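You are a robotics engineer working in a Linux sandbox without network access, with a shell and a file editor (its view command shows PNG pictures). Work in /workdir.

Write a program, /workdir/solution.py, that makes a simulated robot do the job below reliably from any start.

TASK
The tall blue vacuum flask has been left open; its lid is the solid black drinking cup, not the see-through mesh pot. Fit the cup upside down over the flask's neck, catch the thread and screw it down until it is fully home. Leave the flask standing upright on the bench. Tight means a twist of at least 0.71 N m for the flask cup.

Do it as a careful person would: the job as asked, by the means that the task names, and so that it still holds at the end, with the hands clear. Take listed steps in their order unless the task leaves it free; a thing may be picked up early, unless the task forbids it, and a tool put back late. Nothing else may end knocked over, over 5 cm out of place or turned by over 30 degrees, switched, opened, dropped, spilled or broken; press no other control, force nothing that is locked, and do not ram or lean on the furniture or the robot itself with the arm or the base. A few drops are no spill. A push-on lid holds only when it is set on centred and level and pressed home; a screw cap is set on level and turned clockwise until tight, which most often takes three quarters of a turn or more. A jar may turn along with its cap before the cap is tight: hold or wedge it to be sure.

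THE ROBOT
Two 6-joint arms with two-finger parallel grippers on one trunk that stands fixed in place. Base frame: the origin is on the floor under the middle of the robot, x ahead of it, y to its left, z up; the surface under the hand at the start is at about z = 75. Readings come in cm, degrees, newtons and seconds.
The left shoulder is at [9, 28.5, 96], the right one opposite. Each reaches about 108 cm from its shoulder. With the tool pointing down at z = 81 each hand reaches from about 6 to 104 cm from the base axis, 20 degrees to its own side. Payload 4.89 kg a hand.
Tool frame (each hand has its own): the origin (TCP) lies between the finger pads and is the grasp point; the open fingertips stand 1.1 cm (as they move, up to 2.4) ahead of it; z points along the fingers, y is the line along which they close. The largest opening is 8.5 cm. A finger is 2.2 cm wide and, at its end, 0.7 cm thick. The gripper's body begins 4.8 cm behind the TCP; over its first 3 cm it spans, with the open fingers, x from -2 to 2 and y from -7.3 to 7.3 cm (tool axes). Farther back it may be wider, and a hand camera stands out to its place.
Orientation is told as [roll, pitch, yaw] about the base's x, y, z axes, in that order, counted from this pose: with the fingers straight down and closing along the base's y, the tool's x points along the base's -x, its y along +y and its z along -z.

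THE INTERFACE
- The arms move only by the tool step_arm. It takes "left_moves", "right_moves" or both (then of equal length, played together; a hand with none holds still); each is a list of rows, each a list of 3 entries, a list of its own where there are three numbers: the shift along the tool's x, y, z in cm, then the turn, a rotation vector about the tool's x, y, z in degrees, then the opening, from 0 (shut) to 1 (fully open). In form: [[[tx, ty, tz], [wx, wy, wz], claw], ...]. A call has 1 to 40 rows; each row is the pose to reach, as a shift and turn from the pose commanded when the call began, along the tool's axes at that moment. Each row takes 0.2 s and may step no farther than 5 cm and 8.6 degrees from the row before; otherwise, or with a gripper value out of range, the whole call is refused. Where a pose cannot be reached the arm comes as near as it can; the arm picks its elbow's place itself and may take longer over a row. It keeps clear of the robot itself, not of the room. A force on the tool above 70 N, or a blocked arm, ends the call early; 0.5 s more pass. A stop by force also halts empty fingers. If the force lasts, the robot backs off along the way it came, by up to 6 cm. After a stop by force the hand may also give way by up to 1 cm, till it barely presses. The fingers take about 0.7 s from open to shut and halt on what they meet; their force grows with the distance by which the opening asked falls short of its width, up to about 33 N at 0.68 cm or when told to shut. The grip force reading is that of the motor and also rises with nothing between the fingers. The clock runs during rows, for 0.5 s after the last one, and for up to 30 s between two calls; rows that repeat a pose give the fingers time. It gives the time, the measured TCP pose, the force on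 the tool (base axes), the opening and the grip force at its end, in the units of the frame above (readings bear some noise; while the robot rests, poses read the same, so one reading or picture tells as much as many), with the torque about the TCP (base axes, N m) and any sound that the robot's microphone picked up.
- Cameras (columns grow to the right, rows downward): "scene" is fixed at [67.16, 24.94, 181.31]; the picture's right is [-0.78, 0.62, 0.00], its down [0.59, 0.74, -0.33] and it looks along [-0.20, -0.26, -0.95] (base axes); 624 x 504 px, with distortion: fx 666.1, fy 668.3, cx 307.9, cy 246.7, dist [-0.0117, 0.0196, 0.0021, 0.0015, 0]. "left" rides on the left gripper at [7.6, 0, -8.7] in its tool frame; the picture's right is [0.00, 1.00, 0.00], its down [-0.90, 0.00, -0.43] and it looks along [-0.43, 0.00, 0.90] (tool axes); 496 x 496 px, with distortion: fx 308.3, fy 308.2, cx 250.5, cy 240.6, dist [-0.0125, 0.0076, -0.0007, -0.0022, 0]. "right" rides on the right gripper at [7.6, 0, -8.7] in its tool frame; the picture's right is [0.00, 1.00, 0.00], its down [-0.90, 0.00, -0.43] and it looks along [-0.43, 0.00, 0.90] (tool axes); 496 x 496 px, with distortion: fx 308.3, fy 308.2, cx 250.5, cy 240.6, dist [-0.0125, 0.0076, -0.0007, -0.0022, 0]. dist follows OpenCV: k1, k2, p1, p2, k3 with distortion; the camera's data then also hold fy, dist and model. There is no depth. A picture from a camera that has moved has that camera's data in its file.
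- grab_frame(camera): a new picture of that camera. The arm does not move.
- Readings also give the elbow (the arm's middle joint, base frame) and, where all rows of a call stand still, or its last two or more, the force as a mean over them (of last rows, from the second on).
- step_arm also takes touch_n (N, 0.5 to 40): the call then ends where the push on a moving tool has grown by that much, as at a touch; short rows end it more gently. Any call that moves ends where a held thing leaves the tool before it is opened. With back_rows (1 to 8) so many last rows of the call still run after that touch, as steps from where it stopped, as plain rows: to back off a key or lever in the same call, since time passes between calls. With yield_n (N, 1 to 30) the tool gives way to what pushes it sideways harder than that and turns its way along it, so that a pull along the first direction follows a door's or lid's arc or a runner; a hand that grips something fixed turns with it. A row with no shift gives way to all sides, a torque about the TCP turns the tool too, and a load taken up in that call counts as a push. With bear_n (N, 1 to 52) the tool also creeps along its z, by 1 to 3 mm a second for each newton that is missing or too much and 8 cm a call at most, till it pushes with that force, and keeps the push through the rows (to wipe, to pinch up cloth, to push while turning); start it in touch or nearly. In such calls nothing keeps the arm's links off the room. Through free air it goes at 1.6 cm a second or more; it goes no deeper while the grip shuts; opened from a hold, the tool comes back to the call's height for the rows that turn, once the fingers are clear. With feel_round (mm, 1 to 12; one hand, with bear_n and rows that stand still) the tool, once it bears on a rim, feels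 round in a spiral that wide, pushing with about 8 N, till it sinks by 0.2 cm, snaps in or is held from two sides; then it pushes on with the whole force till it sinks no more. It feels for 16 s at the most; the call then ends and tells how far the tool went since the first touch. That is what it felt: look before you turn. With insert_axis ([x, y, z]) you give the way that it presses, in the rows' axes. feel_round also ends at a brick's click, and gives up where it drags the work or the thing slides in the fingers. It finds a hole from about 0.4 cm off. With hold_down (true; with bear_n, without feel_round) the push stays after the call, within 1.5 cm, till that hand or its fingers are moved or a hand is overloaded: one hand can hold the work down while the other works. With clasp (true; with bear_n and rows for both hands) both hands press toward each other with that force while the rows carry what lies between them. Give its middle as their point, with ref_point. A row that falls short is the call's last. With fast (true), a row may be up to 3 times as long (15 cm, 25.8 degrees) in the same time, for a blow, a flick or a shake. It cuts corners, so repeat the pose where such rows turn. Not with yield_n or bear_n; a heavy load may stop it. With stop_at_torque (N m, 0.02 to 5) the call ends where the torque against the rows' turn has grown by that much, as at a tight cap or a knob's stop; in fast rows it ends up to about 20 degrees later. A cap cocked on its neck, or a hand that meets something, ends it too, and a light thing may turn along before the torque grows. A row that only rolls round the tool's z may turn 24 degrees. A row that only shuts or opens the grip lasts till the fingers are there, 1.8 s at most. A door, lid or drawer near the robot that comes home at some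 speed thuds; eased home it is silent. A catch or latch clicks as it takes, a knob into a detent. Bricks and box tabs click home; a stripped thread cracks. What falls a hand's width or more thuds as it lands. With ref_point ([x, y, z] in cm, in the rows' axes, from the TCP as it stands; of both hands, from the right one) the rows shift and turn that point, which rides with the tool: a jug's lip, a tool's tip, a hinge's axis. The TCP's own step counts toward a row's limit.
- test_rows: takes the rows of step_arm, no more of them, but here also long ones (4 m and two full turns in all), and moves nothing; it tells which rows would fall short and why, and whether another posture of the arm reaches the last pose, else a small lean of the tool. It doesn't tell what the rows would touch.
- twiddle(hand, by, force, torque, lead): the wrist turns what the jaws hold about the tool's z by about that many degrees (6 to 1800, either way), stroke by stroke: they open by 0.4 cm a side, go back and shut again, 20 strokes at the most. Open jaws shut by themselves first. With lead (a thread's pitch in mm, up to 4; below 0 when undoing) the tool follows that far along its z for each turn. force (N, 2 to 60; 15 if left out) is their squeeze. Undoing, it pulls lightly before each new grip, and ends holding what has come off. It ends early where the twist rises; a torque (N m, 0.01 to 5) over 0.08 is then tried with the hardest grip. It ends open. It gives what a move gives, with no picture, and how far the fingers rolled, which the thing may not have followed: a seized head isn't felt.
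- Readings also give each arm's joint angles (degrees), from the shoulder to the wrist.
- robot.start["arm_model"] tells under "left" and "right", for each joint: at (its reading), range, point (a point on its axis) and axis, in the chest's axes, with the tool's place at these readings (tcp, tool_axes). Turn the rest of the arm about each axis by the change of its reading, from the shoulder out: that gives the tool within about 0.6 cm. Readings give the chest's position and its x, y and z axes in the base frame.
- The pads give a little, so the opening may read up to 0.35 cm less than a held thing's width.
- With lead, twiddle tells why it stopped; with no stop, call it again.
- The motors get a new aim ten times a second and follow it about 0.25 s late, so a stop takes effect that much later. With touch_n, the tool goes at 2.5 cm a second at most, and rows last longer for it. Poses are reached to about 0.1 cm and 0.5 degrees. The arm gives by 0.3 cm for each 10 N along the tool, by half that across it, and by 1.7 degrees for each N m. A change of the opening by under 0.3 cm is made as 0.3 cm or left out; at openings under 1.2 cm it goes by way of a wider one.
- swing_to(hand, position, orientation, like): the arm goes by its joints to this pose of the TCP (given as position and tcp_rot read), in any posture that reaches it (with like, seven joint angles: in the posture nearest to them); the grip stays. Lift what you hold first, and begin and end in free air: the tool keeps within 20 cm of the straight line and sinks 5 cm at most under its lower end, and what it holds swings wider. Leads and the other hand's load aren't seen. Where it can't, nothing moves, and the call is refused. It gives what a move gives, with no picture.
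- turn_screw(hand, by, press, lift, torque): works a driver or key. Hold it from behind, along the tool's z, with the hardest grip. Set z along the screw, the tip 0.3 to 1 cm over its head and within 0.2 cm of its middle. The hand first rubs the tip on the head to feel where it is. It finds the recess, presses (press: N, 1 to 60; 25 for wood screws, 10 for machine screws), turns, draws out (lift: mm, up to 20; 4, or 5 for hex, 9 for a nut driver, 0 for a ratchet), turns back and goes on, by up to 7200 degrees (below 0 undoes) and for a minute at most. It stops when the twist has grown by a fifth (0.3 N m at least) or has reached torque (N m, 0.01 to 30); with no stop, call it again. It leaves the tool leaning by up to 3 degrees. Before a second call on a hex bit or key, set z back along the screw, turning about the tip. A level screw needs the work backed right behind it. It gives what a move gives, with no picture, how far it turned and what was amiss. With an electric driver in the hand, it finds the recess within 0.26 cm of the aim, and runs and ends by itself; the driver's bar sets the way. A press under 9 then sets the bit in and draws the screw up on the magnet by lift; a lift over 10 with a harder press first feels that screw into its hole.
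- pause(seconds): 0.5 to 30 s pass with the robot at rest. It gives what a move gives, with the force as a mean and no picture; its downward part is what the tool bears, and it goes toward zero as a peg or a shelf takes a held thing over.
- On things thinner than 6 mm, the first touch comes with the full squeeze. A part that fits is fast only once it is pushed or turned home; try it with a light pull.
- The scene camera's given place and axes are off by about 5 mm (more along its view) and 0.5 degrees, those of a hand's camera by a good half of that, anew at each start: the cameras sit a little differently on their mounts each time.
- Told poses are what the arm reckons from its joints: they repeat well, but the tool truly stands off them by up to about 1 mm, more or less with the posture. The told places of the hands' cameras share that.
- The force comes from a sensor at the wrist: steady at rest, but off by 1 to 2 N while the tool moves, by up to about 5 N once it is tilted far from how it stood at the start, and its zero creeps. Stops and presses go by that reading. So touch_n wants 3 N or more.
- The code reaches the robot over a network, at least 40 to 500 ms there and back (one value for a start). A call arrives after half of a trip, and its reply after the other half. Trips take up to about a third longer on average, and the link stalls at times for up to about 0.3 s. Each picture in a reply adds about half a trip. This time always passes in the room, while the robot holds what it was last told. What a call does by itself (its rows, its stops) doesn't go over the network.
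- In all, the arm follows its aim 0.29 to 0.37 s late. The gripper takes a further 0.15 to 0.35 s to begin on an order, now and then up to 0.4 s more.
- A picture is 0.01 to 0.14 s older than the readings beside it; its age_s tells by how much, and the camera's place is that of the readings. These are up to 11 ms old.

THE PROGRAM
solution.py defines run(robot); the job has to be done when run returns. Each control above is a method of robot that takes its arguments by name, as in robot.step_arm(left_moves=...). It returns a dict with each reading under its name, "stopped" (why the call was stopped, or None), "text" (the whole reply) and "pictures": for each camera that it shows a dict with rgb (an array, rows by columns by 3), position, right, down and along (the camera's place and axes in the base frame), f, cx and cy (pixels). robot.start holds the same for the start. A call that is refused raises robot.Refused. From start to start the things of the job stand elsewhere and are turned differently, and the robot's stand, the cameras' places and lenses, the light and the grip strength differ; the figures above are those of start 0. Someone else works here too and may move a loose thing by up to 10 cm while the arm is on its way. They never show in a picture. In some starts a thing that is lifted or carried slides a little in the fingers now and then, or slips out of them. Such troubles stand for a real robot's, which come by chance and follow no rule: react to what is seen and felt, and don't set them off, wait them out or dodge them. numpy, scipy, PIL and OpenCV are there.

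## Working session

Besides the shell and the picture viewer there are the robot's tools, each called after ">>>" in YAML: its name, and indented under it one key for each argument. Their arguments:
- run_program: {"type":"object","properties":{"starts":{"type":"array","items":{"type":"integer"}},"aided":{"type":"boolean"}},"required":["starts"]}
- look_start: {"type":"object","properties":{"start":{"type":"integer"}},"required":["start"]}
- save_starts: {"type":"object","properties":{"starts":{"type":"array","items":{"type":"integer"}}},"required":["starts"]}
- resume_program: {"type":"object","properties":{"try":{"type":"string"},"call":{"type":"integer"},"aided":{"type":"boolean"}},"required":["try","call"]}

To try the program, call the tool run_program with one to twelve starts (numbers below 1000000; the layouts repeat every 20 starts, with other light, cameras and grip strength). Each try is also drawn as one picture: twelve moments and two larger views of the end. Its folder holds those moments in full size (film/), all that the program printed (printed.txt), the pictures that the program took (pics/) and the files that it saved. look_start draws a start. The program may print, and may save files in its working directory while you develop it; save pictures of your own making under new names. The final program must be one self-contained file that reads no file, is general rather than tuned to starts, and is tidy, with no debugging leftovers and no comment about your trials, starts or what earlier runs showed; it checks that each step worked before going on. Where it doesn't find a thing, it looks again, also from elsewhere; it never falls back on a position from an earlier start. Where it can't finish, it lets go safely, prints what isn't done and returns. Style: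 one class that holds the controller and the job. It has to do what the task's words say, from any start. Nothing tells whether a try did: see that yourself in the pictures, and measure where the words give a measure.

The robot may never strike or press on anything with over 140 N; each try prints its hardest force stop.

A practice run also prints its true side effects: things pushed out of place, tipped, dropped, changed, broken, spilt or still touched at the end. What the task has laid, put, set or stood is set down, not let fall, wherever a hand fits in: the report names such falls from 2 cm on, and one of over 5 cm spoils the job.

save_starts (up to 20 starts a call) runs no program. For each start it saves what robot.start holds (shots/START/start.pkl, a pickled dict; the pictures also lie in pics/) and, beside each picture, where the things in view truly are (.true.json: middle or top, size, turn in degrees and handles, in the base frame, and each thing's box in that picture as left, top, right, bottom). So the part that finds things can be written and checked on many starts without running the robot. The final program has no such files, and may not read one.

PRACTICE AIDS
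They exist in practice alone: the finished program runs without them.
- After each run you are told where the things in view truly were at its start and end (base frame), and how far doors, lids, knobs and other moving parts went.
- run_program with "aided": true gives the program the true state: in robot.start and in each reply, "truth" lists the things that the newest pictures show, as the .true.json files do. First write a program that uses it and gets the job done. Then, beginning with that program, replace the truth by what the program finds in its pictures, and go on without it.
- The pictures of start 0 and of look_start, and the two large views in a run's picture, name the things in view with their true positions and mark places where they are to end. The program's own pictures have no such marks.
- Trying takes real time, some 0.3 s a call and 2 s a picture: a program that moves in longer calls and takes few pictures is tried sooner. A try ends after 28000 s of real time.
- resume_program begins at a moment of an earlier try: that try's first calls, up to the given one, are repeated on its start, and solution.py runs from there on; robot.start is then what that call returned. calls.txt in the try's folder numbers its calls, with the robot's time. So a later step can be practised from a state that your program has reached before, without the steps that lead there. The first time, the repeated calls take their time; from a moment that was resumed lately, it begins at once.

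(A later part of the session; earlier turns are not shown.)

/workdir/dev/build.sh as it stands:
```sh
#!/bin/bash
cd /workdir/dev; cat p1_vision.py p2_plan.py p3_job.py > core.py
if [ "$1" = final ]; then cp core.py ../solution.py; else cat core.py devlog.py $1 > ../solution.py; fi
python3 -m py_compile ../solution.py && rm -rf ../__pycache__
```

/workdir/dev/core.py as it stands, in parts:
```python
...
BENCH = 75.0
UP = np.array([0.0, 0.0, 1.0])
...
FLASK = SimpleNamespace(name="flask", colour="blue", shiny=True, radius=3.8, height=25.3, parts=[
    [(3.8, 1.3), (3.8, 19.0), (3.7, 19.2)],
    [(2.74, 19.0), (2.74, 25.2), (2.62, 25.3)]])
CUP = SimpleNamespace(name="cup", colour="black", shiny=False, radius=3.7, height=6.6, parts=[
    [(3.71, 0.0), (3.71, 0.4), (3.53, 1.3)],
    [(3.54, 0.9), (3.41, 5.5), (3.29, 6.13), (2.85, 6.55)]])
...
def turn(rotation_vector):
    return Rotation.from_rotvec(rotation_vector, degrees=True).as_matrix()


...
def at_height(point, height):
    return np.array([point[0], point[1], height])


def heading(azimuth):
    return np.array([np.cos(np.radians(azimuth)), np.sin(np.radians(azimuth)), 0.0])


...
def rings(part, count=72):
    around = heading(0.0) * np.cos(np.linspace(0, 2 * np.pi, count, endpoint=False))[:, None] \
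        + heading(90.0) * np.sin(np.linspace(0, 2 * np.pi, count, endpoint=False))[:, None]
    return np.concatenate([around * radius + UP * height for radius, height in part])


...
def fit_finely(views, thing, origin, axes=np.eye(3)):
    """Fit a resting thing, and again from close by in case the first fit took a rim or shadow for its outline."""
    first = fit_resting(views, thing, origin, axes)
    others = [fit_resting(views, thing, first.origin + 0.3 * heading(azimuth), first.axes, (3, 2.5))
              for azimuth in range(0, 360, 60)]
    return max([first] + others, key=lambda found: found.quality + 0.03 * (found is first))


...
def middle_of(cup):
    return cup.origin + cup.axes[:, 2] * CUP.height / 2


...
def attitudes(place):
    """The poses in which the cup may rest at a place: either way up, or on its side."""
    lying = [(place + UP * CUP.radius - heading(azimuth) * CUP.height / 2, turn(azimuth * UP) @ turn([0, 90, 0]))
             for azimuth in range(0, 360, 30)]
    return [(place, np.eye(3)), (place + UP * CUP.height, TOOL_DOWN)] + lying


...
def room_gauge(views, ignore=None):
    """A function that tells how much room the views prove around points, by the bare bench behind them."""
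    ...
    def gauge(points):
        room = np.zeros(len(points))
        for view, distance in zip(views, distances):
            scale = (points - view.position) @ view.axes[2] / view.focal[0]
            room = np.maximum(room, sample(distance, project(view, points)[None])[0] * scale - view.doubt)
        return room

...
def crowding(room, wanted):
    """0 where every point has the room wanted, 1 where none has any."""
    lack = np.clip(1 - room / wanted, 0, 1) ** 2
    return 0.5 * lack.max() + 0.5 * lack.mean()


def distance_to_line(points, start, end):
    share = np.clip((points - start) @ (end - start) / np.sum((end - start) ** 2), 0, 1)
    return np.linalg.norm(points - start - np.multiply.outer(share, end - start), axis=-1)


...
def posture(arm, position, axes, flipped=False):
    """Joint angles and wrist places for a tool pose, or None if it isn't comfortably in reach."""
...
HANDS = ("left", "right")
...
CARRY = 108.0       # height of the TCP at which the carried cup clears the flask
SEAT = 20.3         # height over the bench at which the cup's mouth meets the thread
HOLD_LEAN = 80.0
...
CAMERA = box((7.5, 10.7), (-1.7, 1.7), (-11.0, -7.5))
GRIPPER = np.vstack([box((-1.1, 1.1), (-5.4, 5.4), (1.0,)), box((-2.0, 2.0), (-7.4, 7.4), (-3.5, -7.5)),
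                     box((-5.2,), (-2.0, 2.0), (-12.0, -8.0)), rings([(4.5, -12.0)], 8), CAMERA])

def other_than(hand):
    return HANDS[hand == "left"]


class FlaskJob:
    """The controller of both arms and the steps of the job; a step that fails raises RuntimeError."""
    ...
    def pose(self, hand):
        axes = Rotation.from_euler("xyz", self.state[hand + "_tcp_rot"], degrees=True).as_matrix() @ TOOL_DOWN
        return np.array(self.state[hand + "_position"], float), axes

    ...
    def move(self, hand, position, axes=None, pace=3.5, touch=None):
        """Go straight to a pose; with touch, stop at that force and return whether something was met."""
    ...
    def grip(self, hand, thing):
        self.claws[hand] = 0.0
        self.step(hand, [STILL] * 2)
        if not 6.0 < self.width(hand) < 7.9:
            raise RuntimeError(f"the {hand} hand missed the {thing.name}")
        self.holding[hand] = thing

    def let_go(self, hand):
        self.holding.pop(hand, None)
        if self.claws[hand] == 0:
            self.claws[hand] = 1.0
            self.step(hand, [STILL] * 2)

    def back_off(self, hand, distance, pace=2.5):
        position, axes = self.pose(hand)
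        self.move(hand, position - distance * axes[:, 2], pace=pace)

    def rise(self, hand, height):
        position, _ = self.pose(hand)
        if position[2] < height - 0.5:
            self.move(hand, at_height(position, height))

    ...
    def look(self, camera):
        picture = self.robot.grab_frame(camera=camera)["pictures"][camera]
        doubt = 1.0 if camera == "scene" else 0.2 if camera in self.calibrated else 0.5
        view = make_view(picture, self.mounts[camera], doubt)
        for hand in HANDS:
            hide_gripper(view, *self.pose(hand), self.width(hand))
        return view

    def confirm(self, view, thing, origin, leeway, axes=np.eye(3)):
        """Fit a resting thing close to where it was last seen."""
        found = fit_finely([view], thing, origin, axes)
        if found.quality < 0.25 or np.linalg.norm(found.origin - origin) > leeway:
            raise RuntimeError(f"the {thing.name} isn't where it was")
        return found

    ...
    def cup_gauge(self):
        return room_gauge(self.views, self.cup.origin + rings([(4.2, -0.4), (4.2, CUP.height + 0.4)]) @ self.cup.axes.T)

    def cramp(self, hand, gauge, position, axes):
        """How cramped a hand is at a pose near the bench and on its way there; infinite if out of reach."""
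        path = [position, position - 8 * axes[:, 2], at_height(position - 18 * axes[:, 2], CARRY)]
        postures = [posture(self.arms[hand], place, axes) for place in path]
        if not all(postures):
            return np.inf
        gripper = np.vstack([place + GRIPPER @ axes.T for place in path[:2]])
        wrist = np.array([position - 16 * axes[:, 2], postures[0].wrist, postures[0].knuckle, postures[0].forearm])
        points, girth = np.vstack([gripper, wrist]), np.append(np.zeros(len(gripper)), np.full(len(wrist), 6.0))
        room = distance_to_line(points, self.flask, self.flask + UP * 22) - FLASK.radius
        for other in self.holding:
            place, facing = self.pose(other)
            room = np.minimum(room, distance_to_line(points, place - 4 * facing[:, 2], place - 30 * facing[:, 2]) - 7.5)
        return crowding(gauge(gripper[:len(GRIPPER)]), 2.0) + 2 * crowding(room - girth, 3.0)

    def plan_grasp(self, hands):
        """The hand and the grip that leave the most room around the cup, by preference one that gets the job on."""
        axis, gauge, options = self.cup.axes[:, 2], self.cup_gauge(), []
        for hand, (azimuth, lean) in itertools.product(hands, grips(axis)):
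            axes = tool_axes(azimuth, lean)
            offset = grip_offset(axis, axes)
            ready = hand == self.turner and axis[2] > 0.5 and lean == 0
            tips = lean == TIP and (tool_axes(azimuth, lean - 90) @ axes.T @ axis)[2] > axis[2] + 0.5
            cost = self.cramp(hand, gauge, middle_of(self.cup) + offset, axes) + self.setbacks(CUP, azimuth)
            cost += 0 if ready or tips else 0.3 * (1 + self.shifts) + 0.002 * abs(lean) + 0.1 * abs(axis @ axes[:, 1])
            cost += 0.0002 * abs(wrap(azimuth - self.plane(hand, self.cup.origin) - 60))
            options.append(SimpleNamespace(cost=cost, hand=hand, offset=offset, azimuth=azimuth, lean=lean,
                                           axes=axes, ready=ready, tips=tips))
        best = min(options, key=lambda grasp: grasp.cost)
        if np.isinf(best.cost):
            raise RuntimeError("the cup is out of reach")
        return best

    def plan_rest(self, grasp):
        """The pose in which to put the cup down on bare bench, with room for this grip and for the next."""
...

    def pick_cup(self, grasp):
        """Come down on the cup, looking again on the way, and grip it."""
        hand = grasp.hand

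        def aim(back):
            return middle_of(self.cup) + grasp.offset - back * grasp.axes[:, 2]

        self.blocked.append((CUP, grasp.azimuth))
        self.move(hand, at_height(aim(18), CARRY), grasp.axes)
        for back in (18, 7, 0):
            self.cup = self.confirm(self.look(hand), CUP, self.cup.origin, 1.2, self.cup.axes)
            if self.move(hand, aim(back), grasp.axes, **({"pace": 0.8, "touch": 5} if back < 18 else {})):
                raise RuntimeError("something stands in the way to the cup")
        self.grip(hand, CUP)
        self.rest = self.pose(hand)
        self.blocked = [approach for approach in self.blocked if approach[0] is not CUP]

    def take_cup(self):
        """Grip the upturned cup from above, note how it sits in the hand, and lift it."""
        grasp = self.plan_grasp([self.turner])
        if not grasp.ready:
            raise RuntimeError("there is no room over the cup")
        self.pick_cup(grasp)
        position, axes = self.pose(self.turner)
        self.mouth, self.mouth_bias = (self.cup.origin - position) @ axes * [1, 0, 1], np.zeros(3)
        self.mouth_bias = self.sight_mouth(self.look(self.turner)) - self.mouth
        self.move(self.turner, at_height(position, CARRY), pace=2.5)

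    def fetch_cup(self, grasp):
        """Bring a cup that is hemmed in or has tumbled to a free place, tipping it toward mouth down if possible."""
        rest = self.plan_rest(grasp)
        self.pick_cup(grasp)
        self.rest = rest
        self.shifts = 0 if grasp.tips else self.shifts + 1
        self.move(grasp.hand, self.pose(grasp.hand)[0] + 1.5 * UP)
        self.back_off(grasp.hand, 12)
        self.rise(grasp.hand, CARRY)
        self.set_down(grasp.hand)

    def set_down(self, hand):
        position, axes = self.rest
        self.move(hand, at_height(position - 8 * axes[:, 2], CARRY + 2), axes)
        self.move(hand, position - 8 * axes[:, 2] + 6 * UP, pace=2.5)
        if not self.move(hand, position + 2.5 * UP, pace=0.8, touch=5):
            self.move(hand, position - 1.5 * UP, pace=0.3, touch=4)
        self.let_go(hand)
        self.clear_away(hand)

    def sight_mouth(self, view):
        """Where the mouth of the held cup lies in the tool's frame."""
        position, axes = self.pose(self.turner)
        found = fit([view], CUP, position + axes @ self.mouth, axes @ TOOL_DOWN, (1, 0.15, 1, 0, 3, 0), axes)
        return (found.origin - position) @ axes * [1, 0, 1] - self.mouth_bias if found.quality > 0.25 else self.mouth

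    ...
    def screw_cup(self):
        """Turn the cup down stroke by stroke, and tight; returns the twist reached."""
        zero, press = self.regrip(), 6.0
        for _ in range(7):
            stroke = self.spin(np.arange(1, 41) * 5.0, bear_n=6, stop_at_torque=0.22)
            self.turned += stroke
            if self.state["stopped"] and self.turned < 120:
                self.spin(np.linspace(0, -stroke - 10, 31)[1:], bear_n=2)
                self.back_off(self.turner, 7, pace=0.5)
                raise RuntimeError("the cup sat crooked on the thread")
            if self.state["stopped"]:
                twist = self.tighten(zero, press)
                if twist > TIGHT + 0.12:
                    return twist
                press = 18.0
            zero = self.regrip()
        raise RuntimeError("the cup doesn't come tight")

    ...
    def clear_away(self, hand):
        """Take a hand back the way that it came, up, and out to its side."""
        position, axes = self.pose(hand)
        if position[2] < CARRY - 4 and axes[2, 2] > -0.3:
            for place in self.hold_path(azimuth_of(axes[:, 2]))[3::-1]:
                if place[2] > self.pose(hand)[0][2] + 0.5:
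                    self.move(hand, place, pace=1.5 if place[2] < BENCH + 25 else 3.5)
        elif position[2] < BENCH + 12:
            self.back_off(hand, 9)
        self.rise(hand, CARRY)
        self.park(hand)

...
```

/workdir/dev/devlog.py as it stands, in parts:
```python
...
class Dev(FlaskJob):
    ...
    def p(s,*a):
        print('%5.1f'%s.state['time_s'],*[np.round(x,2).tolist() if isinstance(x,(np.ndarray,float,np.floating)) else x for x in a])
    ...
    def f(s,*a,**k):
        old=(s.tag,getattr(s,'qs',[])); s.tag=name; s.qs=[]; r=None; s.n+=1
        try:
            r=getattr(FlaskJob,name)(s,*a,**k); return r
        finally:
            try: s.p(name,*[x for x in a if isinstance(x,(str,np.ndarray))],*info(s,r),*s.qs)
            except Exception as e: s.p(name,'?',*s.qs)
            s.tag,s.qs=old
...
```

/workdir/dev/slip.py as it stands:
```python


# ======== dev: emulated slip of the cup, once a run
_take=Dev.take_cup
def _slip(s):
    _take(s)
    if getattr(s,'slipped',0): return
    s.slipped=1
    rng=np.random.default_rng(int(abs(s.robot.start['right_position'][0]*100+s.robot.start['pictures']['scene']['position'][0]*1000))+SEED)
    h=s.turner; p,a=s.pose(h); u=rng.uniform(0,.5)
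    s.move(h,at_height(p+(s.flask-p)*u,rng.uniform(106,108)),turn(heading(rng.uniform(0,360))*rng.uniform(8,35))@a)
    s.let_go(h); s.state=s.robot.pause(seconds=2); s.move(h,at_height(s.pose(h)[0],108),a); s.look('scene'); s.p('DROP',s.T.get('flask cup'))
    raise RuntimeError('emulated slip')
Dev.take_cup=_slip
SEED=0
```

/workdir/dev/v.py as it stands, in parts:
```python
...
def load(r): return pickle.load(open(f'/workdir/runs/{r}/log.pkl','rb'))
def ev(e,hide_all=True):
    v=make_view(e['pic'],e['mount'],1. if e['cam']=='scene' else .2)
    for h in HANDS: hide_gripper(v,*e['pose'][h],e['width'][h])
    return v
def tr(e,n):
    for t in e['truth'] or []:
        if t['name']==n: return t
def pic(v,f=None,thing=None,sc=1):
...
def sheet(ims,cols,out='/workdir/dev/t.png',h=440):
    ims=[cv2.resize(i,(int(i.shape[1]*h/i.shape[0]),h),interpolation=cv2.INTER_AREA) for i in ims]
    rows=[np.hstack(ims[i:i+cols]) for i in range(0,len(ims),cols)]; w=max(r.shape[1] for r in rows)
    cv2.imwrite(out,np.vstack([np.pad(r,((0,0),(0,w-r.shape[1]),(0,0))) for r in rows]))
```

>>> run_program:
  starts: [40,42,45,50]
  aided: true

```text
start 40: the program ran to its end; ended at 336 s after 155 calls; force stops 0; side effects: none; picture: runs/017_start40/film.png
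truly, at the start (base frame, cm): vacuum flask middle [65.0, 14.8, 87.6], turned 16.0 degrees; packing carton back flap middle [57.5, -30.6, 86.8], turned to 4.0 degrees (shut -90.0, open 60.0); packing carton right flap middle [67.3, -16.4, 86.3], turned to 5.0 degrees (shut -90.0, open 60.0); rubber stamp middle [46.0, 37.0, 78.9], turned -100.0 degrees; flask cup middle [60.0, -7.0, 78.3], turned 90.0 degrees; ink pad middle [50.0, 25.0, 75.8], turned -90.0 degrees
truly, at the end (base frame, cm): vacuum flask middle [65.0, 14.8, 87.6], turned 13.0 degrees; packing carton back flap middle [57.5, -30.6, 86.8], turned to 4.0 degrees (shut -90.0, open 60.0); flask cup middle [65.0, 14.8, 98.2], turned -157.0 degrees; rubber stamp middle [46.0, 37.0, 78.9], turned -100.0 degrees; packing carton left flap middle [68.7, -43.8, 86.3], turned to 7.0 degrees (shut -90.0, open 60.0); job card middle [50.0, 51.0, 75.0], turned -94.0 degrees
truly, parts that move: packing carton back flap turns from -90 (shut) to 60 (open) degrees: 4 at the start, 4 to 4 on the way, 4 at the end; packing carton right flap turns from -90 (shut) to 60 (open) degrees: 5 at the start, 5 to 5 on the way, 5 at the end; packing carton left flap turns from -90 (shut) to 60 (open) degrees: 7 at the start, 7 to 7 on the way, 7 at the end; packing carton front flap turns from -90 (shut) to 60 (open) degrees: 6 at the start, 6 to 6 on the way, 6 at the end
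 19.3 inspect_flask right [0.04, 0.01] 0.89/0.45 0.95/0.59 0.86/0.48
 35.0 inspect_flask left [0.08, -0.0] 0.98/0.88 0.91/0.58 0.93/0.76
 58.0 inspect_cup [60.17, -7.63, 75.0] [60.02, -6.98, 78.3] [0.0, 0.0, 1.0] q 0.87 true [60.0, -7.0, 78.3] 90.0 0
 58.0 plan_grasp right 50 0.0 0.01 True False
 58.0 plan_hold -100.0 False
 79.5 hold_flask [0.09, -0.0] 7.36 0.98/0.05 1.00/0.06 1.00/0.08
 79.5 plan_grasp right 50 0.0 0.01 True False
 98.4 pick_cup 7.36 7.36 0.76/0.03 0.68/0.16 0.81/0.20
102.2 take_cup mouth[ 0.01 -0.    3.78] true[0.   0.   3.82] tilt 0
105.4 MOVED  flask cup [61.3, -0.9, 107.3] [62.3, 0.9, 78.3] 0
105.4 SOUND : thud
109.6 DROP {'name': 'flask cup', 'centre': [62.3, 0.9, 78.3], 'size': [7.4, 7.2, 6.6], 'yaw': 91.0, 'tilt': 0, 'foot_top_z': [75.0, 81.6]}
Setback: emulated slip.
142.6 capped False
162.7 inspect_flask right [0.03, -0.01] 0.85/0.77 0.96/0.48 0.85/0.57
178.5 inspect_flask left [0.09, -0.04] 0.88/0.52 0.94/0.56 0.95/0.56
202.0 inspect_cup [62.49, 0.25, 75.0] [62.31, 0.88, 78.3] [0.0, 0.0, 1.0] q 0.88 true [62.3, 0.9, 78.3] 91.0 0
202.0 plan_grasp right 90 0.0 0.0 True False
202.0 plan_hold -100.0 False
222.8 hold_flask [0.05, -0.03] 7.36 0.95/0.11 0.97/0.04 1.00/0.04
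222.8 plan_grasp right 90 0.0 0.0 True False
241.8 pick_cup 7.36 7.2 0.69/0.04 0.70/0.04 0.81/0.01
245.6 take_cup mouth[-0.01 -0.    3.72] true[-0.03 -0.02  3.84] tilt 0
252.0 aim_cup [0.0, 0.04] mouth[0.07 0.   3.62] true[-0.02 -0.04  3.81] tilt 0
258.8 seat_cup 20.51 touc>20.51[0.09 0.  ] bear>20.51[0. 0.]
304.2 screw_cup 1.01 19.84 200:0.07 136:-0.34 3:0.41 4:0.57 4:0.74 3:0.85 3:1.00
322.5 capped True
Done: the cup is screwed home on the flask with 1.01 N m.
336.2 end

start 42: the program ran to its end; ended at 664 s after 285 calls; force stops 0; side effects: none; picture: runs/017_start42/film.png
truly, at the start (base frame, cm): vacuum flask middle [57.4, 12.9, 87.6], turned 53.0 degrees; packing carton back flap middle [52.5, -30.6, 86.8], turned to 4.0 degrees (shut -90.0, open 60.0); packing carton right flap middle [62.3, -16.4, 86.3], turned to 5.0 degrees (shut -90.0, open 60.0); packing carton front flap middle [73.7, -29.4, 86.7], turned to 6.0 degrees (shut -90.0, open 60.0); packing carton left flap middle [63.7, -43.8, 86.3], turned to 7.0 degrees (shut -90.0, open 60.0); flask cup middle [55.0, -7.0, 78.3], turned 90.0 degrees; packing carton middle [63.0, -30.0, 78.1], turned 93.0 degrees
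truly, at the end (base frame, cm): vacuum flask middle [57.3, 12.8, 87.6], turned 47.0 degrees; packing carton back flap middle [54.7, -29.2, 86.8], turned to -1.8 degrees (shut -90.0, open 60.0); flask cup middle [57.3, 12.8, 98.2], turned 34.0 degrees; packing carton left flap middle [64.2, -43.5, 86.3], turned to 6.9 degrees (shut -90.0, open 60.0); rubber stamp middle [41.0, 37.0, 78.9], turned -100.0 degrees; ink pad middle [45.0, 25.0, 75.8], turned -90.0 degrees; job card middle [45.0, 51.0, 75.0], turned -94.0 degrees; packing carton right flap middle [65.3, -16.2, 86.3], turned to 3.6 degrees (shut -90.0, open 60.0)
truly, parts that move: packing carton back flap turns from -90 (shut) to 60 (open) degrees: 4 at the start, -1.8 to 4 on the way, -1.8 at the end; packing carton right flap turns from -90 (shut) to 60 (open) degrees: 5 at the start, 3.6 to 5 on the way, 3.6 at the end; packing carton front flap turns from -90 (shut) to 60 (open) degrees: 6 at the start, 6 to 6.1 on the way, 6.1 at the end; packing carton left flap turns from -90 (shut) to 60 (open) degrees: 7 at the start, 6.9 to 7 on the way, 6.9 at the end
e False
105.7 pick_cup 7.2 7.36 0.71/0.15 0.59/0.03 0.79/0.16
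109.8 take_cup mouth[0.03 0.   3.73] true[ 0.06 -0.04  3.79] tilt 0
113.4 MOVED  pen pot [43.0, 9.0, 79.9] [42.5, 9.2, 79.9] 0
113.4 MOVED  flask cup [55.8, -0.1, 107.3] [47.0, 0.7, 78.3] 180
113.4 SOUND : thud
118.1 DROP {'name': 'flask cup', 'centre': [47.0, 0.7, 78.3], 'size': [7.4, 7.2, 6.6], 'yaw': 21.0, 'tilt': 180, 'foot_top_z': [75.0, 81.6]}
Setback: emulated slip.
152.9 capped False
174.4 inspect_flask right [0.02, 0.01] 0.97/0.70 0.92/0.65 0.91/0.51
191.2 inspect_flask left [-0.0, 0.02] 1.00/0.30 0.88/0.59 0.97/0.61
213.9 inspect_cup [44.12, 9.52, 75.0] [42.33, 9.36, 78.3] [0.0, 0.0, 1.0] q 0.3 true [47.0, 0.7, 78.3] 21.0 180
238.3 inspect_cup [47.11, -0.07, 75.0] [46.97, 0.72, 78.3] [0.0, 0.0, -1.0] q 0.69 true [47.0, 0.7, 78.3] 21.0 180
238.3 plan_grasp right 90 35.0 0.0 False True
238.3 plan_rest [39.17, -14.04, 78.7] [-0.14, -0.81, -0.57]
260.5 pick_cup 8.53 7.36 0.47/0.06 0.47/0.03 0.26/0.53
292.2 set_down right [39.0, -15.3, 78.7]
311.7 capped False
334.1 inspect_flask right [0.01, 0.01] 0.99/0.54 0.97/0.63 0.90/0.55
351.7 inspect_flask left [-0.0, 0.01] 0.95/0.75 0.90/0.74 0.98/0.54
377.5 inspect_cup [40.15, -15.37, 75.0] [38.99, -15.3, 78.7] [-0.17, -0.98, 0.0] q 0.85 true [39.0, -15.3, 78.7] -10.0 90
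377.5 plan_grasp right 80.02 35.0 0.0 False True
377.5 plan_rest [39.0, -15.0, 79.27] [-0.77, -0.28, -0.57]
399.5 pick_cup 8.53 7.32 0.84/0.02 0.78/0.12 0.76/0.03
425.4 MOVED set_down packing carton [63.0, -30.0, 78.1] [64.7, -29.7, 78.1] 0
431.0 set_down right [39.2, -15.0, 78.3]
450.5 capped False
472.9 inspect_flask right [0.01, 0.02] 0.96/0.71 0.95/0.62 0.90/0.54
490.1 inspect_flask left [-0.0, -0.01] 0.97/0.81 0.89/0.75 0.95/0.56
515.7 inspect_cup [40.56, -14.86, 75.0] [39.21, -14.92, 78.3] [0.0, 0.0, 1.0] q 0.96 true [39.2, -15.0, 78.3] -87.0 0
515.7 plan_grasp right 80 0.0 0.0 True False
515.7 plan_hold -90.0 False
539.7 hold_flask [-0.03, -0.01] 7.32 0.99/0.11 0.99/0.09 0.97/0.03
539.7 plan_grasp right 80 0.0 0.0 True False
560.1 pick_cup 7.32 7.36 0.98/0.09 0.77/0.03 0.85/0.05
564.2 take_cup mouth[0.11 0.   3.7 ] true[ 0.14 -0.05  3.8 ] tilt 0
571.3 aim_cup [-0.04, -0.01] mouth[0.19 0.   3.68] true[0.08 0.04 3.76] tilt 1
578.3 seat_cup 20.41 touc>20.41[0.04 0.08] bear>20.41[-0.04  0.  ]
629.5 screw_cup 0.94 19.86 200:0.08 138:-0.46 2:0.48 4:0.60 4:0.81 3:0.87 3:0.79 3:0.77 3:0.95 3:0.75
649.5 capped True
Done: the cup is screwed home on the flask with 0.94 N m.
664.0 end

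start 45: the program ran to its end; ended at 478 s after 214 calls; force stops 0; side effects: none; picture: runs/017_start45/film.png
truly, at the start (base frame, cm): vacuum flask middle [57.3, 12.0, 87.6], turned 130.0 degrees; packing carton right flap middle [62.3, -16.4, 86.3], turned to 5.0 degrees (shut -90.0, open 60.0); packing carton back flap middle [52.5, -30.6, 86.8], turned to 4.0 degrees (shut -90.0, open 60.0); flask cup middle [55.0, -7.0, 78.3], turned 90.0 degrees; pen pot middle [43.0, 9.0, 79.9], turned 90.0 degrees; rubber stamp middle [41.0, 37.0, 78.9], turned -100.0 degrees; ink pad middle [45.0, 25.0, 75.8], turned -90.0 degrees; packing carton front flap middle [73.7, -29.4, 86.7], turned to 6.0 degrees (shut -90.0, open 60.0); marker pen middle [63.0, 29.0, 75.9], turned 110.0 degrees
truly, at the end (base frame, cm): vacuum flask middle [57.2, 12.1, 87.6], turned 125.0 degrees; packing carton back flap middle [52.5, -30.6, 86.8], turned to 4.0 degrees (shut -90.0, open 60.0); flask cup middle [57.2, 12.0, 98.2], turned -163.0 degrees; packing carton left flap middle [63.7, -43.8, 86.3], turned to 7.0 degrees (shut -90.0, open 60.0); rubber stamp middle [41.0, 37.0, 78.9], turned -100.0 degrees; packing carton right flap middle [62.3, -16.4, 86.3], turned to 5.0 degrees (shut -90.0, open 60.0); ink pad middle [45.0, 25.0, 75.8], turned -90.0 degrees
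truly, parts that move: packing carton right flap turns from -90 (shut) to 60 (open) degrees: 5 at the start, 5 to 5 on the way, 5 at the end; packing carton back flap turns from -90 (shut) to 60 (open) degrees: 4 at the start, 4 to 4 on the way, 4 at the end; packing carton front flap turns from -90 (shut) to 60 (open) degrees: 6 at the start, 6 to 6 on the way, 6 at the end; packing carton left flap turns from -90 (shut) to 60 (open) degrees: 7 at the start, 7 to 7 on the way, 7 at the end
 19.4 inspect_flask right [0.05, -0.06] 0.94/0.76 0.94/0.61 0.83/0.61
 35.6 inspect_flask left [0.04, -0.04] 0.81/0.59 0.85/0.61 0.76/0.55
 59.4 inspect_cup [55.08, -7.2, 75.0] [55.06, -7.06, 78.3] [0.0, 0.0, 1.0] q 0.81 true [55.0, -7.0, 78.3] 90.0 0
 59.4 plan_grasp right 50 0.0 0.01 True False
 59.4 plan_hold -100.0 False
 81.3 hold_flask [0.02, -0.03] 7.2 0.94/0.04 0.96/0.05 0.97/0.04
 81.3 plan_grasp right 50 0.0 0.01 True False
100.6 pick_cup 7.2 7.36 0.69/0.16 0.64/0.03 0.72/0.18
104.5 take_cup mouth[ 0.11 -0.    3.86] true[0.05 0.04 3.84] tilt 0
108.2 MOVED  flask cup [55.8, 0.6, 106.4] [57.2, 1.7, 78.3] 0
108.2 SOUND : thud
112.9 DROP {'name': 'flask cup', 'centre': [57.2, 1.7, 78.3], 'size': [7.4, 7.2, 6.6], 'yaw': 119.0, 'tilt': 0, 'foot_top_z': [75.0, 81.6]}
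Setback: emulated slip.
146.6 capped False
167.0 inspect_flask right [0.09, -0.07] 0.94/0.66 0.98/0.57 0.85/0.76
183.1 inspect_flask left [0.06, -0.04] 0.99/0.76 0.89/0.73 0.89/0.58
207.6 inspect_cup [57.27, 1.65, 75.0] [57.26, 1.62, 78.3] [0.0, 0.0, 1.0] q 0.81 true [57.2, 1.7, 78.3] 119.0 0
207.6 plan_grasp right 80 15.0 0.33 False False
207.6 plan_rest [42.0, -9.0, 79.05] [0.2, 0.17, -0.97]
228.2 pick_cup 8.52 7.36 0.64/0.07 0.73/0.05 0.75/0.06
256.6 set_down right [42.0, -9.0, 78.3]
275.5 capped False
296.6 inspect_flask right [0.07, -0.07] 0.91/0.61 0.99/0.59 0.85/0.63
312.9 inspect_flask left [0.06, -0.06] 1.00/0.77 0.88/0.74 0.89/0.72
337.6 inspect_cup [41.59, -9.4, 75.0] [42.02, -9.05, 78.3] [0.0, 0.0, 1.0] q 0.82 true [42.0, -9.0, 78.3] 85.0 0
337.6 plan_grasp right 90 0.0 0.0 True False
337.6 plan_hold -120.0 False
361.9 hold_flask [0.02, -0.03] 7.32 0.96/0.11 0.95/0.04 0.93/0.04
361.9 plan_grasp right 90 0.0 0.0 True False
381.9 pick_cup 7.32 7.32 0.84/0.05 0.99/0.00 0.96/0.06
385.8 take_cup mouth[-0.01 -0.    3.74] true[-0.08 -0.02  3.82] tilt 0
392.4 aim_cup [0.04, -0.06] mouth[0.03 0.   3.74] true[-0.07 -0.08  3.88] tilt 0
399.3 seat_cup 20.41 touc>20.41[ 0.06 -0.04] bear>20.41[0.01 0.02]
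443.9 screw_cup 1.04 19.86 200:0.08 138:-0.45 1:0.43 4:0.61 4:0.82 3:0.94 3:1.04
463.2 capped True
Done: the cup is screwed home on the flask with 1.04 N m.
477.6 end

start 50: the program ran to its end; ended at 331 s after 155 calls; force stops 0; side effects: none; picture: runs/017_start50/film.png
truly, at the start (base frame, cm): vacuum flask middle [60.5, 14.9, 87.6], turned 129.0 degrees; packing carton right flap middle [62.3, -16.4, 86.3], turned to 5.0 degrees (shut -90.0, open 60.0); packing carton back flap middle [52.5, -30.6, 86.8], turned to 4.0 degrees (shut -90.0, open 60.0); packing carton front flap middle [73.7, -29.4, 86.7], turned to 6.0 degrees (shut -90.0, open 60.0); packing carton left flap middle [63.7, -43.8, 86.3], turned to 7.0 degrees (shut -90.0, open 60.0); flask cup middle [55.0, -7.0, 78.3], turned 90.0 degrees; packing carton middle [63.0, -30.0, 78.1], turned 93.0 degrees; rubber stamp middle [41.0, 37.0, 78.9], turned -100.0 degrees
truly, at the end (base frame, cm): vacuum flask middle [60.5, 14.9, 87.6], turned 126.0 degrees; packing carton back flap middle [52.5, -30.6, 86.8], turned to 4.0 degrees (shut -90.0, open 60.0); flask cup middle [60.5, 14.9, 98.2], turned -156.0 degrees; packing carton left flap middle [63.7, -43.8, 86.3], turned to 7.0 degrees (shut -90.0, open 60.0); rubber stamp middle [41.0, 37.0, 78.9], turned -100.0 degrees; packing carton right flap middle [62.3, -16.4, 86.3], turned to 5.0 degrees (shut -90.0, open 60.0); job card middle [45.0, 51.0, 75.0], turned -94.0 degrees
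truly, parts that move: packing carton right flap turns from -90 (shut) to 60 (open) degrees: 5 at the start, 5 to 5 on the way, 5 at the end; packing carton back flap turns from -90 (shut) to 60 (open) degrees: 4 at the start, 4 to 4 on the way, 4 at the end; packing carton front flap turns from -90 (shut) to 60 (open) degrees: 6 at the start, 6 to 6 on the way, 6 at the end; packing carton left flap turns from -90 (shut) to 60 (open) degrees: 7 at the start, 7 to 7 on the way, 7 at the end
 19.2 inspect_flask right [-0.03, -0.01] 0.72/0.48 0.70/0.40 0.67/0.50
 34.7 inspect_flask left [0.03, -0.04] 0.65/0.49 0.63/0.47 0.65/0.50
 57.3 inspect_cup [54.99, -7.07, 75.0] [54.94, -7.03, 78.3] [0.0, 0.0, 1.0] q 0.88 true [55.0, -7.0, 78.3] 90.0 0
 57.3 plan_grasp right 50 0.0 0.01 True False
 57.3 plan_hold -100.0 False
 78.4 hold_flask [-0.04, -0.04] 7.23 0.75/0.59 0.86/0.68 0.96/0.56
 78.4 plan_grasp right 50 0.0 0.01 True False
 96.8 pick_cup 7.23 7.36 0.82/0.13 0.62/0.02 0.87/0.13
100.5 take_cup mouth[-0.02  0.    3.81] true[-0.07 -0.    3.81] tilt 0
104.2 MOVED  flask cup [57.1, 0.7, 107.0] [59.4, 2.7, 78.3] 0
104.2 SOUND : thud
108.9 DROP {'name': 'flask cup', 'centre': [59.4, 2.7, 78.3], 'size': [7.4, 7.2, 6.6], 'yaw': 86.0, 'tilt': 0, 'foot_top_z': [75.0, 81.6]}
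Setback: emulated slip.
141.6 capped False
161.6 inspect_flask right [0.02, -0.05] 0.88/0.61 0.98/0.55 0.90/0.54
176.8 inspect_flask left [0.04, -0.06] 0.68/0.57 0.73/0.47 0.70/0.45
199.9 inspect_cup [59.7, 2.74, 75.0] [59.35, 2.65, 78.3] [0.0, 0.0, 1.0] q 0.83 true [59.4, 2.7, 78.3] 86.0 0
199.9 plan_grasp right 90 0.0 0.04 True False
199.9 plan_hold -100.0 False
220.2 hold_flask [0.05, -0.07] 7.23 0.75/0.64 0.84/0.71 0.89/0.52
220.2 plan_grasp right 90 0.0 0.04 True False
239.1 pick_cup 7.23 7.28 0.71/0.04 0.66/0.05 0.83/0.14
242.8 take_cup mouth[ 0.12 -0.    3.79] true[0.05 0.   3.85] tilt 0
249.0 aim_cup [-0.01, -0.04] mouth[-0.04 -0.    3.48] true[ 0.   -0.03  3.84] tilt 1
255.7 seat_cup 20.65 touc>20.66[-0.01  0.02] bear>20.65[-0.01  0.01]
299.4 screw_cup 1.1 19.84 200:0.08 136:-0.41 2:0.45 4:0.64 4:0.80 3:0.93 3:1.09
317.8 capped True
Done: the cup is screwed home on the flask with 1.10 N m.
331.4 end
```

```bash
cd /workdir/dev; cat > z.py <<'E'
from v import *
L=load('017_start42'); ims=[]
print([ (t['name'],t.get('foot_top_z')) for t in L[0]['truth'] if 'size' in t])
es=[e for e in L if e['tag']=='pick_cup'][3:9]
for e in es:
    v=ev(e); f=fit_finely([v],CUP,*e['cup']); print(round(f.quality,2),middle_of(f).round(2),tr(e,'flask cup')['centre']); ims+= [pic(v,f,CUP,2)]
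sheet(ims,3,h=520)
E
python3 z.py
```

```text
[('vacuum flask', [75.0, 100.3]), ('flask cup', [75.0, 81.6]), ('packing carton', [75.0, 81.2])]
0.47 [46.98  0.65 78.3 ] [47.0, 0.7, 78.3]
0.48 [46.98  0.62 78.3 ] [47.0, 0.7, 78.3]
0.26 [46.83  0.11 78.3 ] [47.0, 0.7, 78.3]
0.84 [ 39.01 -15.29  78.7 ] [39.0, -15.3, 78.7]
0.78 [ 39.05 -15.39  78.7 ] [39.0, -15.3, 78.7]
0.76 [ 39.04 -15.42  78.7 ] [39.0, -15.3, 78.7]
```

View /workdir/dev/t.png

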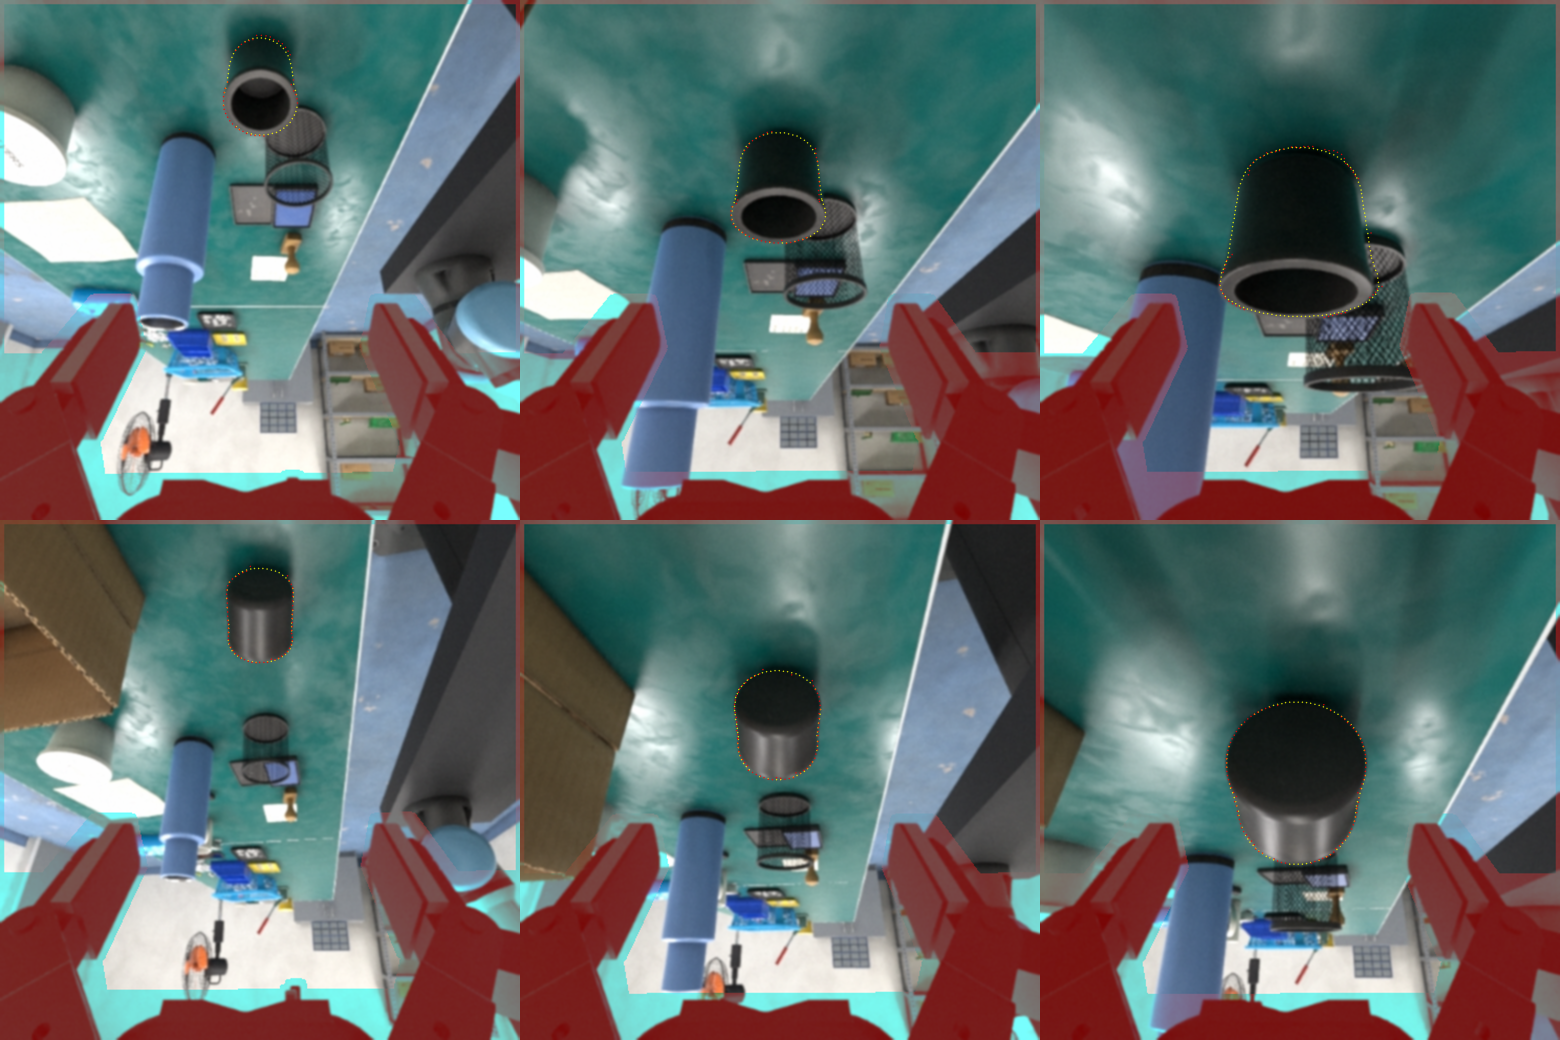

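```bash
cd /workdir/dev; python3 - <<'E'
def sub(s,a,b,new):
    i=s.index(a); j=s.index(b,i); return s[:i]+new+s[j:]
def rep(s,a,b):
    assert s.count(a)==1,a; return s.replace(a,b)
s=open('p3_job.py').read()
s=rep(s,"rings([(4.5, -12.0)], 8), CAMERA])","CAMERA,\n                     rings([(4.5, -12.0), (4.5, -17.0), (5.5, -24.0)], 8)])")
s=rep(s,"SEAT = 20.3 ","CLUTTER = 93.0      # height that nothing on the bench but the flask reaches\nSEAT = 20.3 ")
s=sub(s,"    def cramp(","    def plan_grasp",'''    def cramp(self, hand, gauge, position, axes):
        """How cramped a hand is that comes straight down to a pose near the bench; infinite if out of reach."""
        postures = [posture(self.arms[hand], at_height(position, z), axes) for z in (position[2], CLUTTER, CARRY)]
        if not all(postures):
            return np.inf
        gripper = position + GRIPPER @ axes.T
        points = np.vstack([gripper, postures[0].knuckle, postures[0].forearm])
        room = distance_to_line(points, self.flask, self.flask + UP * (FLASK.height - 2)) - FLASK.radius
        for other in self.holding:
            place, facing = self.pose(other)
            arm = distance_to_line(points, place - 4 * facing[:, 2], place - 30 * facing[:, 2])
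            room = np.minimum(room, arm - 7.5)
        room[-2:] -= 6.0
        return crowding(np.maximum(gauge(gripper), gripper[:, 2] - CLUTTER), 2.0) + 2 * crowding(room, 3.0)

''')
s=sub(s,"    def pick_cup(","    def take_cup",'''    def pick_cup(self, grasp):
        """Come down on the cup, looking again on the way, and grip it."""
        hand = grasp.hand
        self.blocked.append((CUP, grasp.azimuth))
        self.move(hand, at_height(middle_of(self.cup) + grasp.offset, CARRY), grasp.axes)
        for height, options in ((18, {}), (8, {"pace": 0.8, "touch": 5}), (0, {"pace": 0.8, "touch": 5})):
            seen = self.confirm(self.look(hand), CUP, self.cup.origin, 1.2, self.cup.axes)
            self.cup = seen if seen.quality > 0.4 else self.cup
            if self.move(hand, middle_of(self.cup) + grasp.offset + UP * height, grasp.axes, **options):
                raise RuntimeError("something stands in the way to the cup")
        self.grip(hand, CUP)
        self.rest = self.pose(hand)
        self.blocked = [approach for approach in self.blocked if approach[0] is not CUP]

''')
s=sub(s,"        self.move(grasp.hand, self.pose(grasp.hand)[0] + 1.5 * UP)","    def sight_mouth",'''        self.rise(grasp.hand, CARRY)
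        self.set_down(grasp.hand)

    def set_down(self, hand):
        position, axes = self.rest
        self.move(hand, at_height(position, CARRY), axes)
        self.move(hand, at_height(position, CLUTTER + 4))
        if not self.move(hand, position + 2.5 * UP, pace=0.8, touch=5):
            self.move(hand, position - 1.5 * UP, pace=0.3, touch=4)
        self.let_go(hand)
        self.clear_away(hand)

''')
s=rep(s,'''        self.move(self.turner, at_height(position, CARRY), pace=2.5)
''','''        self.rise(self.turner, CARRY)
''')
s=rep(s,"self.move(hand, at_height(position, height))","self.move(hand, at_height(position, height), pace=2.5)")
s=rep(s,'''        elif position[2] < BENCH + 12:
            self.back_off(hand, 9)
''','')
s=rep(s,'''    def back_off(self, hand, distance, pace=2.5):
        position, axes = self.pose(hand)
        self.move(hand, position - distance * axes[:, 2], pace=pace)

''','')
s=rep(s,"self.back_off(self.turner, 7, pace=0.5)","self.move(self.turner, self.pose(self.turner)[0] + 7 * UP, pace=0.5)")
s=rep(s,"if found.quality < 0.25 or np.linalg.norm(found.origin - origin) > leeway:","if found.quality < 0.18 or np.linalg.norm(found.origin - origin) > leeway:")
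s=rep(s,"        return room_gauge(self.views, self.cup.origin + rings([(4.2, -0.4), (4.2, CUP.height + 0.4)]) @ self.cup.axes.T)",
"        hull = rings([(4.2, -0.4), (4.2, CUP.height + 0.4)])\n        return room_gauge(self.views, self.cup.origin + hull @ self.cup.axes.T)")
open('p3_job.py','w').write(s)
E
./build.sh slip.py; awk 'length>120{print FILENAME": "FNR": "length}' core.py
cat > off.py <<'E'
from v import *
import glob,time
st=pickle.load(open('/workdir/shots/0/start.pkl','rb'))
class R: start=st
def job(run,upto='inspect_cup'):
    L=load(run); j=FlaskJob(R); n=[i for i,e in enumerate(L) if e['tag']=='hold_flask'][0]
    j.views=[ev(e) for e in L[:n]]
    for v,e in zip(j.views,L): v.mount=[x for x in L[:n+1] if x['cam']==e['cam']][-1]['mount']
    j.flask=L[n]['flask']; j.cup=SimpleNamespace(origin=L[n]['cup'][0],axes=L[n]['cup'][1]); return j
if __name__=='__main__':
  for r in sorted(glob.glob('/workdir/runs/016*'))[::2]:
    j=job(r.split('/')[-1]); p=j.cup.origin.copy(); print(r[-3:],p.round(),j.flask.round())
    for o,a in attitudes(p)[0:2]+attitudes(p)[2::3]:
        j.cup=SimpleNamespace(origin=o,axes=a); t=time.time(); g=j.plan_grasp(HANDS); pos,ax=j.plan_rest(g)
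        print('  ',a[:,2].round(1),g.hand,round(g.azimuth),g.lean,round(g.cost,2),g.tips,'->',pos.round(),ax[:,2].round(1),round(j.cramp(g.hand,j.cup_gauge(),pos,ax),2),round(time.time()-t,1))
E
python3 off.py
```

```text
103 [55. -2. 75.] [63. 14. 75.]
   [0. 0. 1.] right 50 0.0 0.01 False -> [ 39. -27.  79.] [ 0.  0. -1.] 0.0 1.4
   [ 0.  0. -1.] left 0 35.0 0.01 True -> [ 39. -26.  79.] [-0.1 -0.8 -0.6] 0.0 2.6
   [1. 0. 0.] right 180 35.0 0.07 True -> [39. -6. 79.] [-0.8 -0.3 -0.6] 0.0 0.9
   [0. 1. 0.] right 270 0.0 0.33 False -> [ 39. -27.  79.] [ 0.  0. -1.] 0.0 2.1
   [-1.  0.  0.] left 360 35.0 0.01 True -> [39. -6. 79.] [-0.6 -0.5 -0.6] 0.0 0.8
   [-0. -1.  0.] right -90 0.0 0.34 False -> [39. -6. 79.] [ 0.  0. -1.] 0.0 2.0
108 [55. -2. 75.] [59. 20. 75.]
   [0. 0. 1.] right 50 0.0 0.01 False -> [39. -6. 79.] [ 0.  0. -1.] 0.0 1.5
   [ 0.  0. -1.] left 350 35.0 0.01 True -> [ 39. -26.  79.] [-0.1 -0.8 -0.6] 0.0 2.6
   [1. 0. 0.] right 180 35.0 0.08 True -> [39. -6. 79.] [-0.8 -0.3 -0.6] 0.0 0.9
   [0. 1. 0.] right 270 0.0 0.33 False -> [39. -6. 79.] [ 0.  0. -1.] 0.0 2.1
   [-1.  0.  0.] left 360 35.0 0.01 True -> [39. -6. 79.] [-0.1  0.8 -0.6] 0.0 0.9
   [-0. -1.  0.] right -90 0.0 0.34 False -> [39. -6. 79.] [ 0.  0. -1.] 0.0 2.1
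111 [50. -7. 75.] [50. 11. 75.]
   [0. 0. 1.] right 50 0.0 0.01 False -> [36. -9. 79.] [ 0.  0. -1.] 0.0 1.5
   [ 0.  0. -1.] right 350 35.0 0.02 True -> [56. -6. 79.] [ 0.8 -0.  -0.6] 0.0 2.7
   [1. 0. 0.] right 180 35.0 0.07 True -> [36. -9. 79.] [-0.8 -0.3 -0.6] 0.0 0.9
   [0. 1. 0.] right 270 0.0 0.33 False -> [36. -9. 79.] [ 0.  0. -1.] 0.0 2.2
   [-1.  0.  0.] right 360 35.0 0.02 True -> [36. -9. 79.] [-0.8 -0.3 -0.6] 0.0 0.9
   [-0. -1.  0.] right -90 0.0 0.34 False -> [ 36. -12.  79.] [ 0.  0. -1.] 0.0 2.2
114 [ 60. -12.  75.] [62. -1. 75.]
   [0. 0. 1.] right 40 0.0 0.04 False -> [ 45. -15.  79.] [ 0.  0. -1.] 0.0 1.5
   [ 0.  0. -1.] left 20 35.0 0.2 True -> [ 45. -26.  79.] [-0.1 -0.8 -0.6] 0.0 2.5
   [1. 0. 0.] left 0 35.0 0.62 False -> [ 45. -17.  79.] [-0.1 -0.6 -0.8] 0.0 1.9
   [0. 1. 0.] left 360 35.0 0.6 False -> [ 43. -17.  81.] [-0.4 -0.4 -0.8] 0.0 2.1
   [-1.  0.  0.] left 360 35.0 0.25 True -> [ 45. -27.  79.] [-0.1 -0.8 -0.6] 0.0 0.6
   [-0. -1.  0.] left 0 35.0 0.6 False -> [ 45. -13.  81.] [ 0.1  0.6 -0.8] 0.0 1.3
116 [50. -7. 75.] [55.  6. 75.]
   [0. 0. 1.] right 50 0.0 0.01 False -> [36. -9. 79.] [ 0.  0. -1.] 0.0 1.5
   [ 0.  0. -1.] left 350 35.0 0.01 True -> [ 36. -14.  79.] [-0.1 -0.8 -0.6] 0.1 2.3
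   [1. 0. 0.] right 180 35.0 0.35 True -> [ 33. -12.  79.] [-0.8 -0.3 -0.6] 0.0 0.9
   [0. 1. 0.] left 360 35.0 0.51 False -> [ 36. -11.  81.] [ 0.1 -0.6 -0.8] 0.02 2.1
   [-1.  0.  0.] left 360 35.0 0.05 True -> [33. -9. 79.] [-0.1  0.8 -0.6] 0.0 1.0
   [-0. -1.  0.] left 0 35.0 0.51 False -> [ 36. -10.  81.] [-0.1  0.6 -0.8] 0.0 1.9
118 [50. -7. 75.] [58. 14. 75.]
   [0. 0. 1.] right 50 0.0 0.01 False -> [36. -9. 79.] [ 0.  0. -1.] 0.0 1.4
   [ 0.  0. -1.] left 350 35.0 0.01 True -> [49. -6. 79.] [-0.8  0.  -0.6] 0.0 1.8
   [1. 0. 0.] right 180 35.0 0.08 True -> [36. -9. 79.] [-0.8 -0.3 -0.6] 0.0 0.5
   [0. 1. 0.] right 270 0.0 0.33 False -> [36. -9. 79.] [ 0.  0. -1.] 0.0 1.2
   [-1.  0.  0.] left 360 35.0 0.01 True -> [39. -9. 79.] [-0.4 -0.7 -0.6] 0.0 0.5
   [-0. -1.  0.] right -90 0.0 0.34 False -> [36. -9. 79.] [ 0.  0. -1.] 0.0 1.4
```

```bash
cd /workdir/dev; python3 - <<'E'
def sub(s,a,b,new):
    i=s.index(a); j=s.index(b,i); return s[:i]+new+s[j:]
s=open('p3_job.py').read()
s=sub(s,"        points = np.vstack([gripper, postures[0].knuckle","    def plan_grasp",'''        points = np.vstack([gripper, gripper + UP * (CARRY - position[2]), postures[0].knuckle, postures[0].forearm])
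        place, facing = self.pose(other_than(hand))
        room = np.minimum(distance_to_line(points, self.flask, self.flask + UP * (FLASK.height - 2)) - FLASK.radius,
                          distance_to_line(points, place - 4 * facing[:, 2], place - 30 * facing[:, 2]) - 7.5)
        room[-2:] -= 6.0
        return crowding(np.maximum(gauge(gripper), gripper[:, 2] - CLUTTER), 2.0) + 2 * crowding(room, 3.0)

''')
open('p3_job.py','w').write(s)
E
cat > slip.py <<'E'


# ======== dev: emulated slip of the cup
_take=Dev.take_cup; _down=Dev.set_down
def _rng(s):
    if not hasattr(s,'rng'): s.rng=np.random.default_rng(int(abs(s.robot.start['right_position'][0]*100+s.robot.start['pictures']['scene']['position'][0]*1000))+SEED)
    return s.rng
def _drop(s,h):
    s.let_go(h); s.state=s.robot.pause(seconds=2); s.look('scene'); t=s.T.get('flask cup'); s.p('DROP',t and (t['centre'],t['tilt']))
    raise RuntimeError('emulated slip')
def _slip(s):
    _take(s)
    if getattr(s,'slipped',0): return
    s.slipped=1; rng=_rng(s)
    h=s.turner; p,a=s.pose(h); u=rng.uniform(0,.4)
    s.move(h,at_height(p+(s.flask-p)*u,108),turn(heading(rng.uniform(0,360))*rng.uniform(25,50))@a)
    _drop(s,h)
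Dev.take_cup=_slip
SEED=1
E
./build.sh slip.py; awk 'length>120{print FILENAME": "FNR": "length}' core.py
```

```text
(no output)
```

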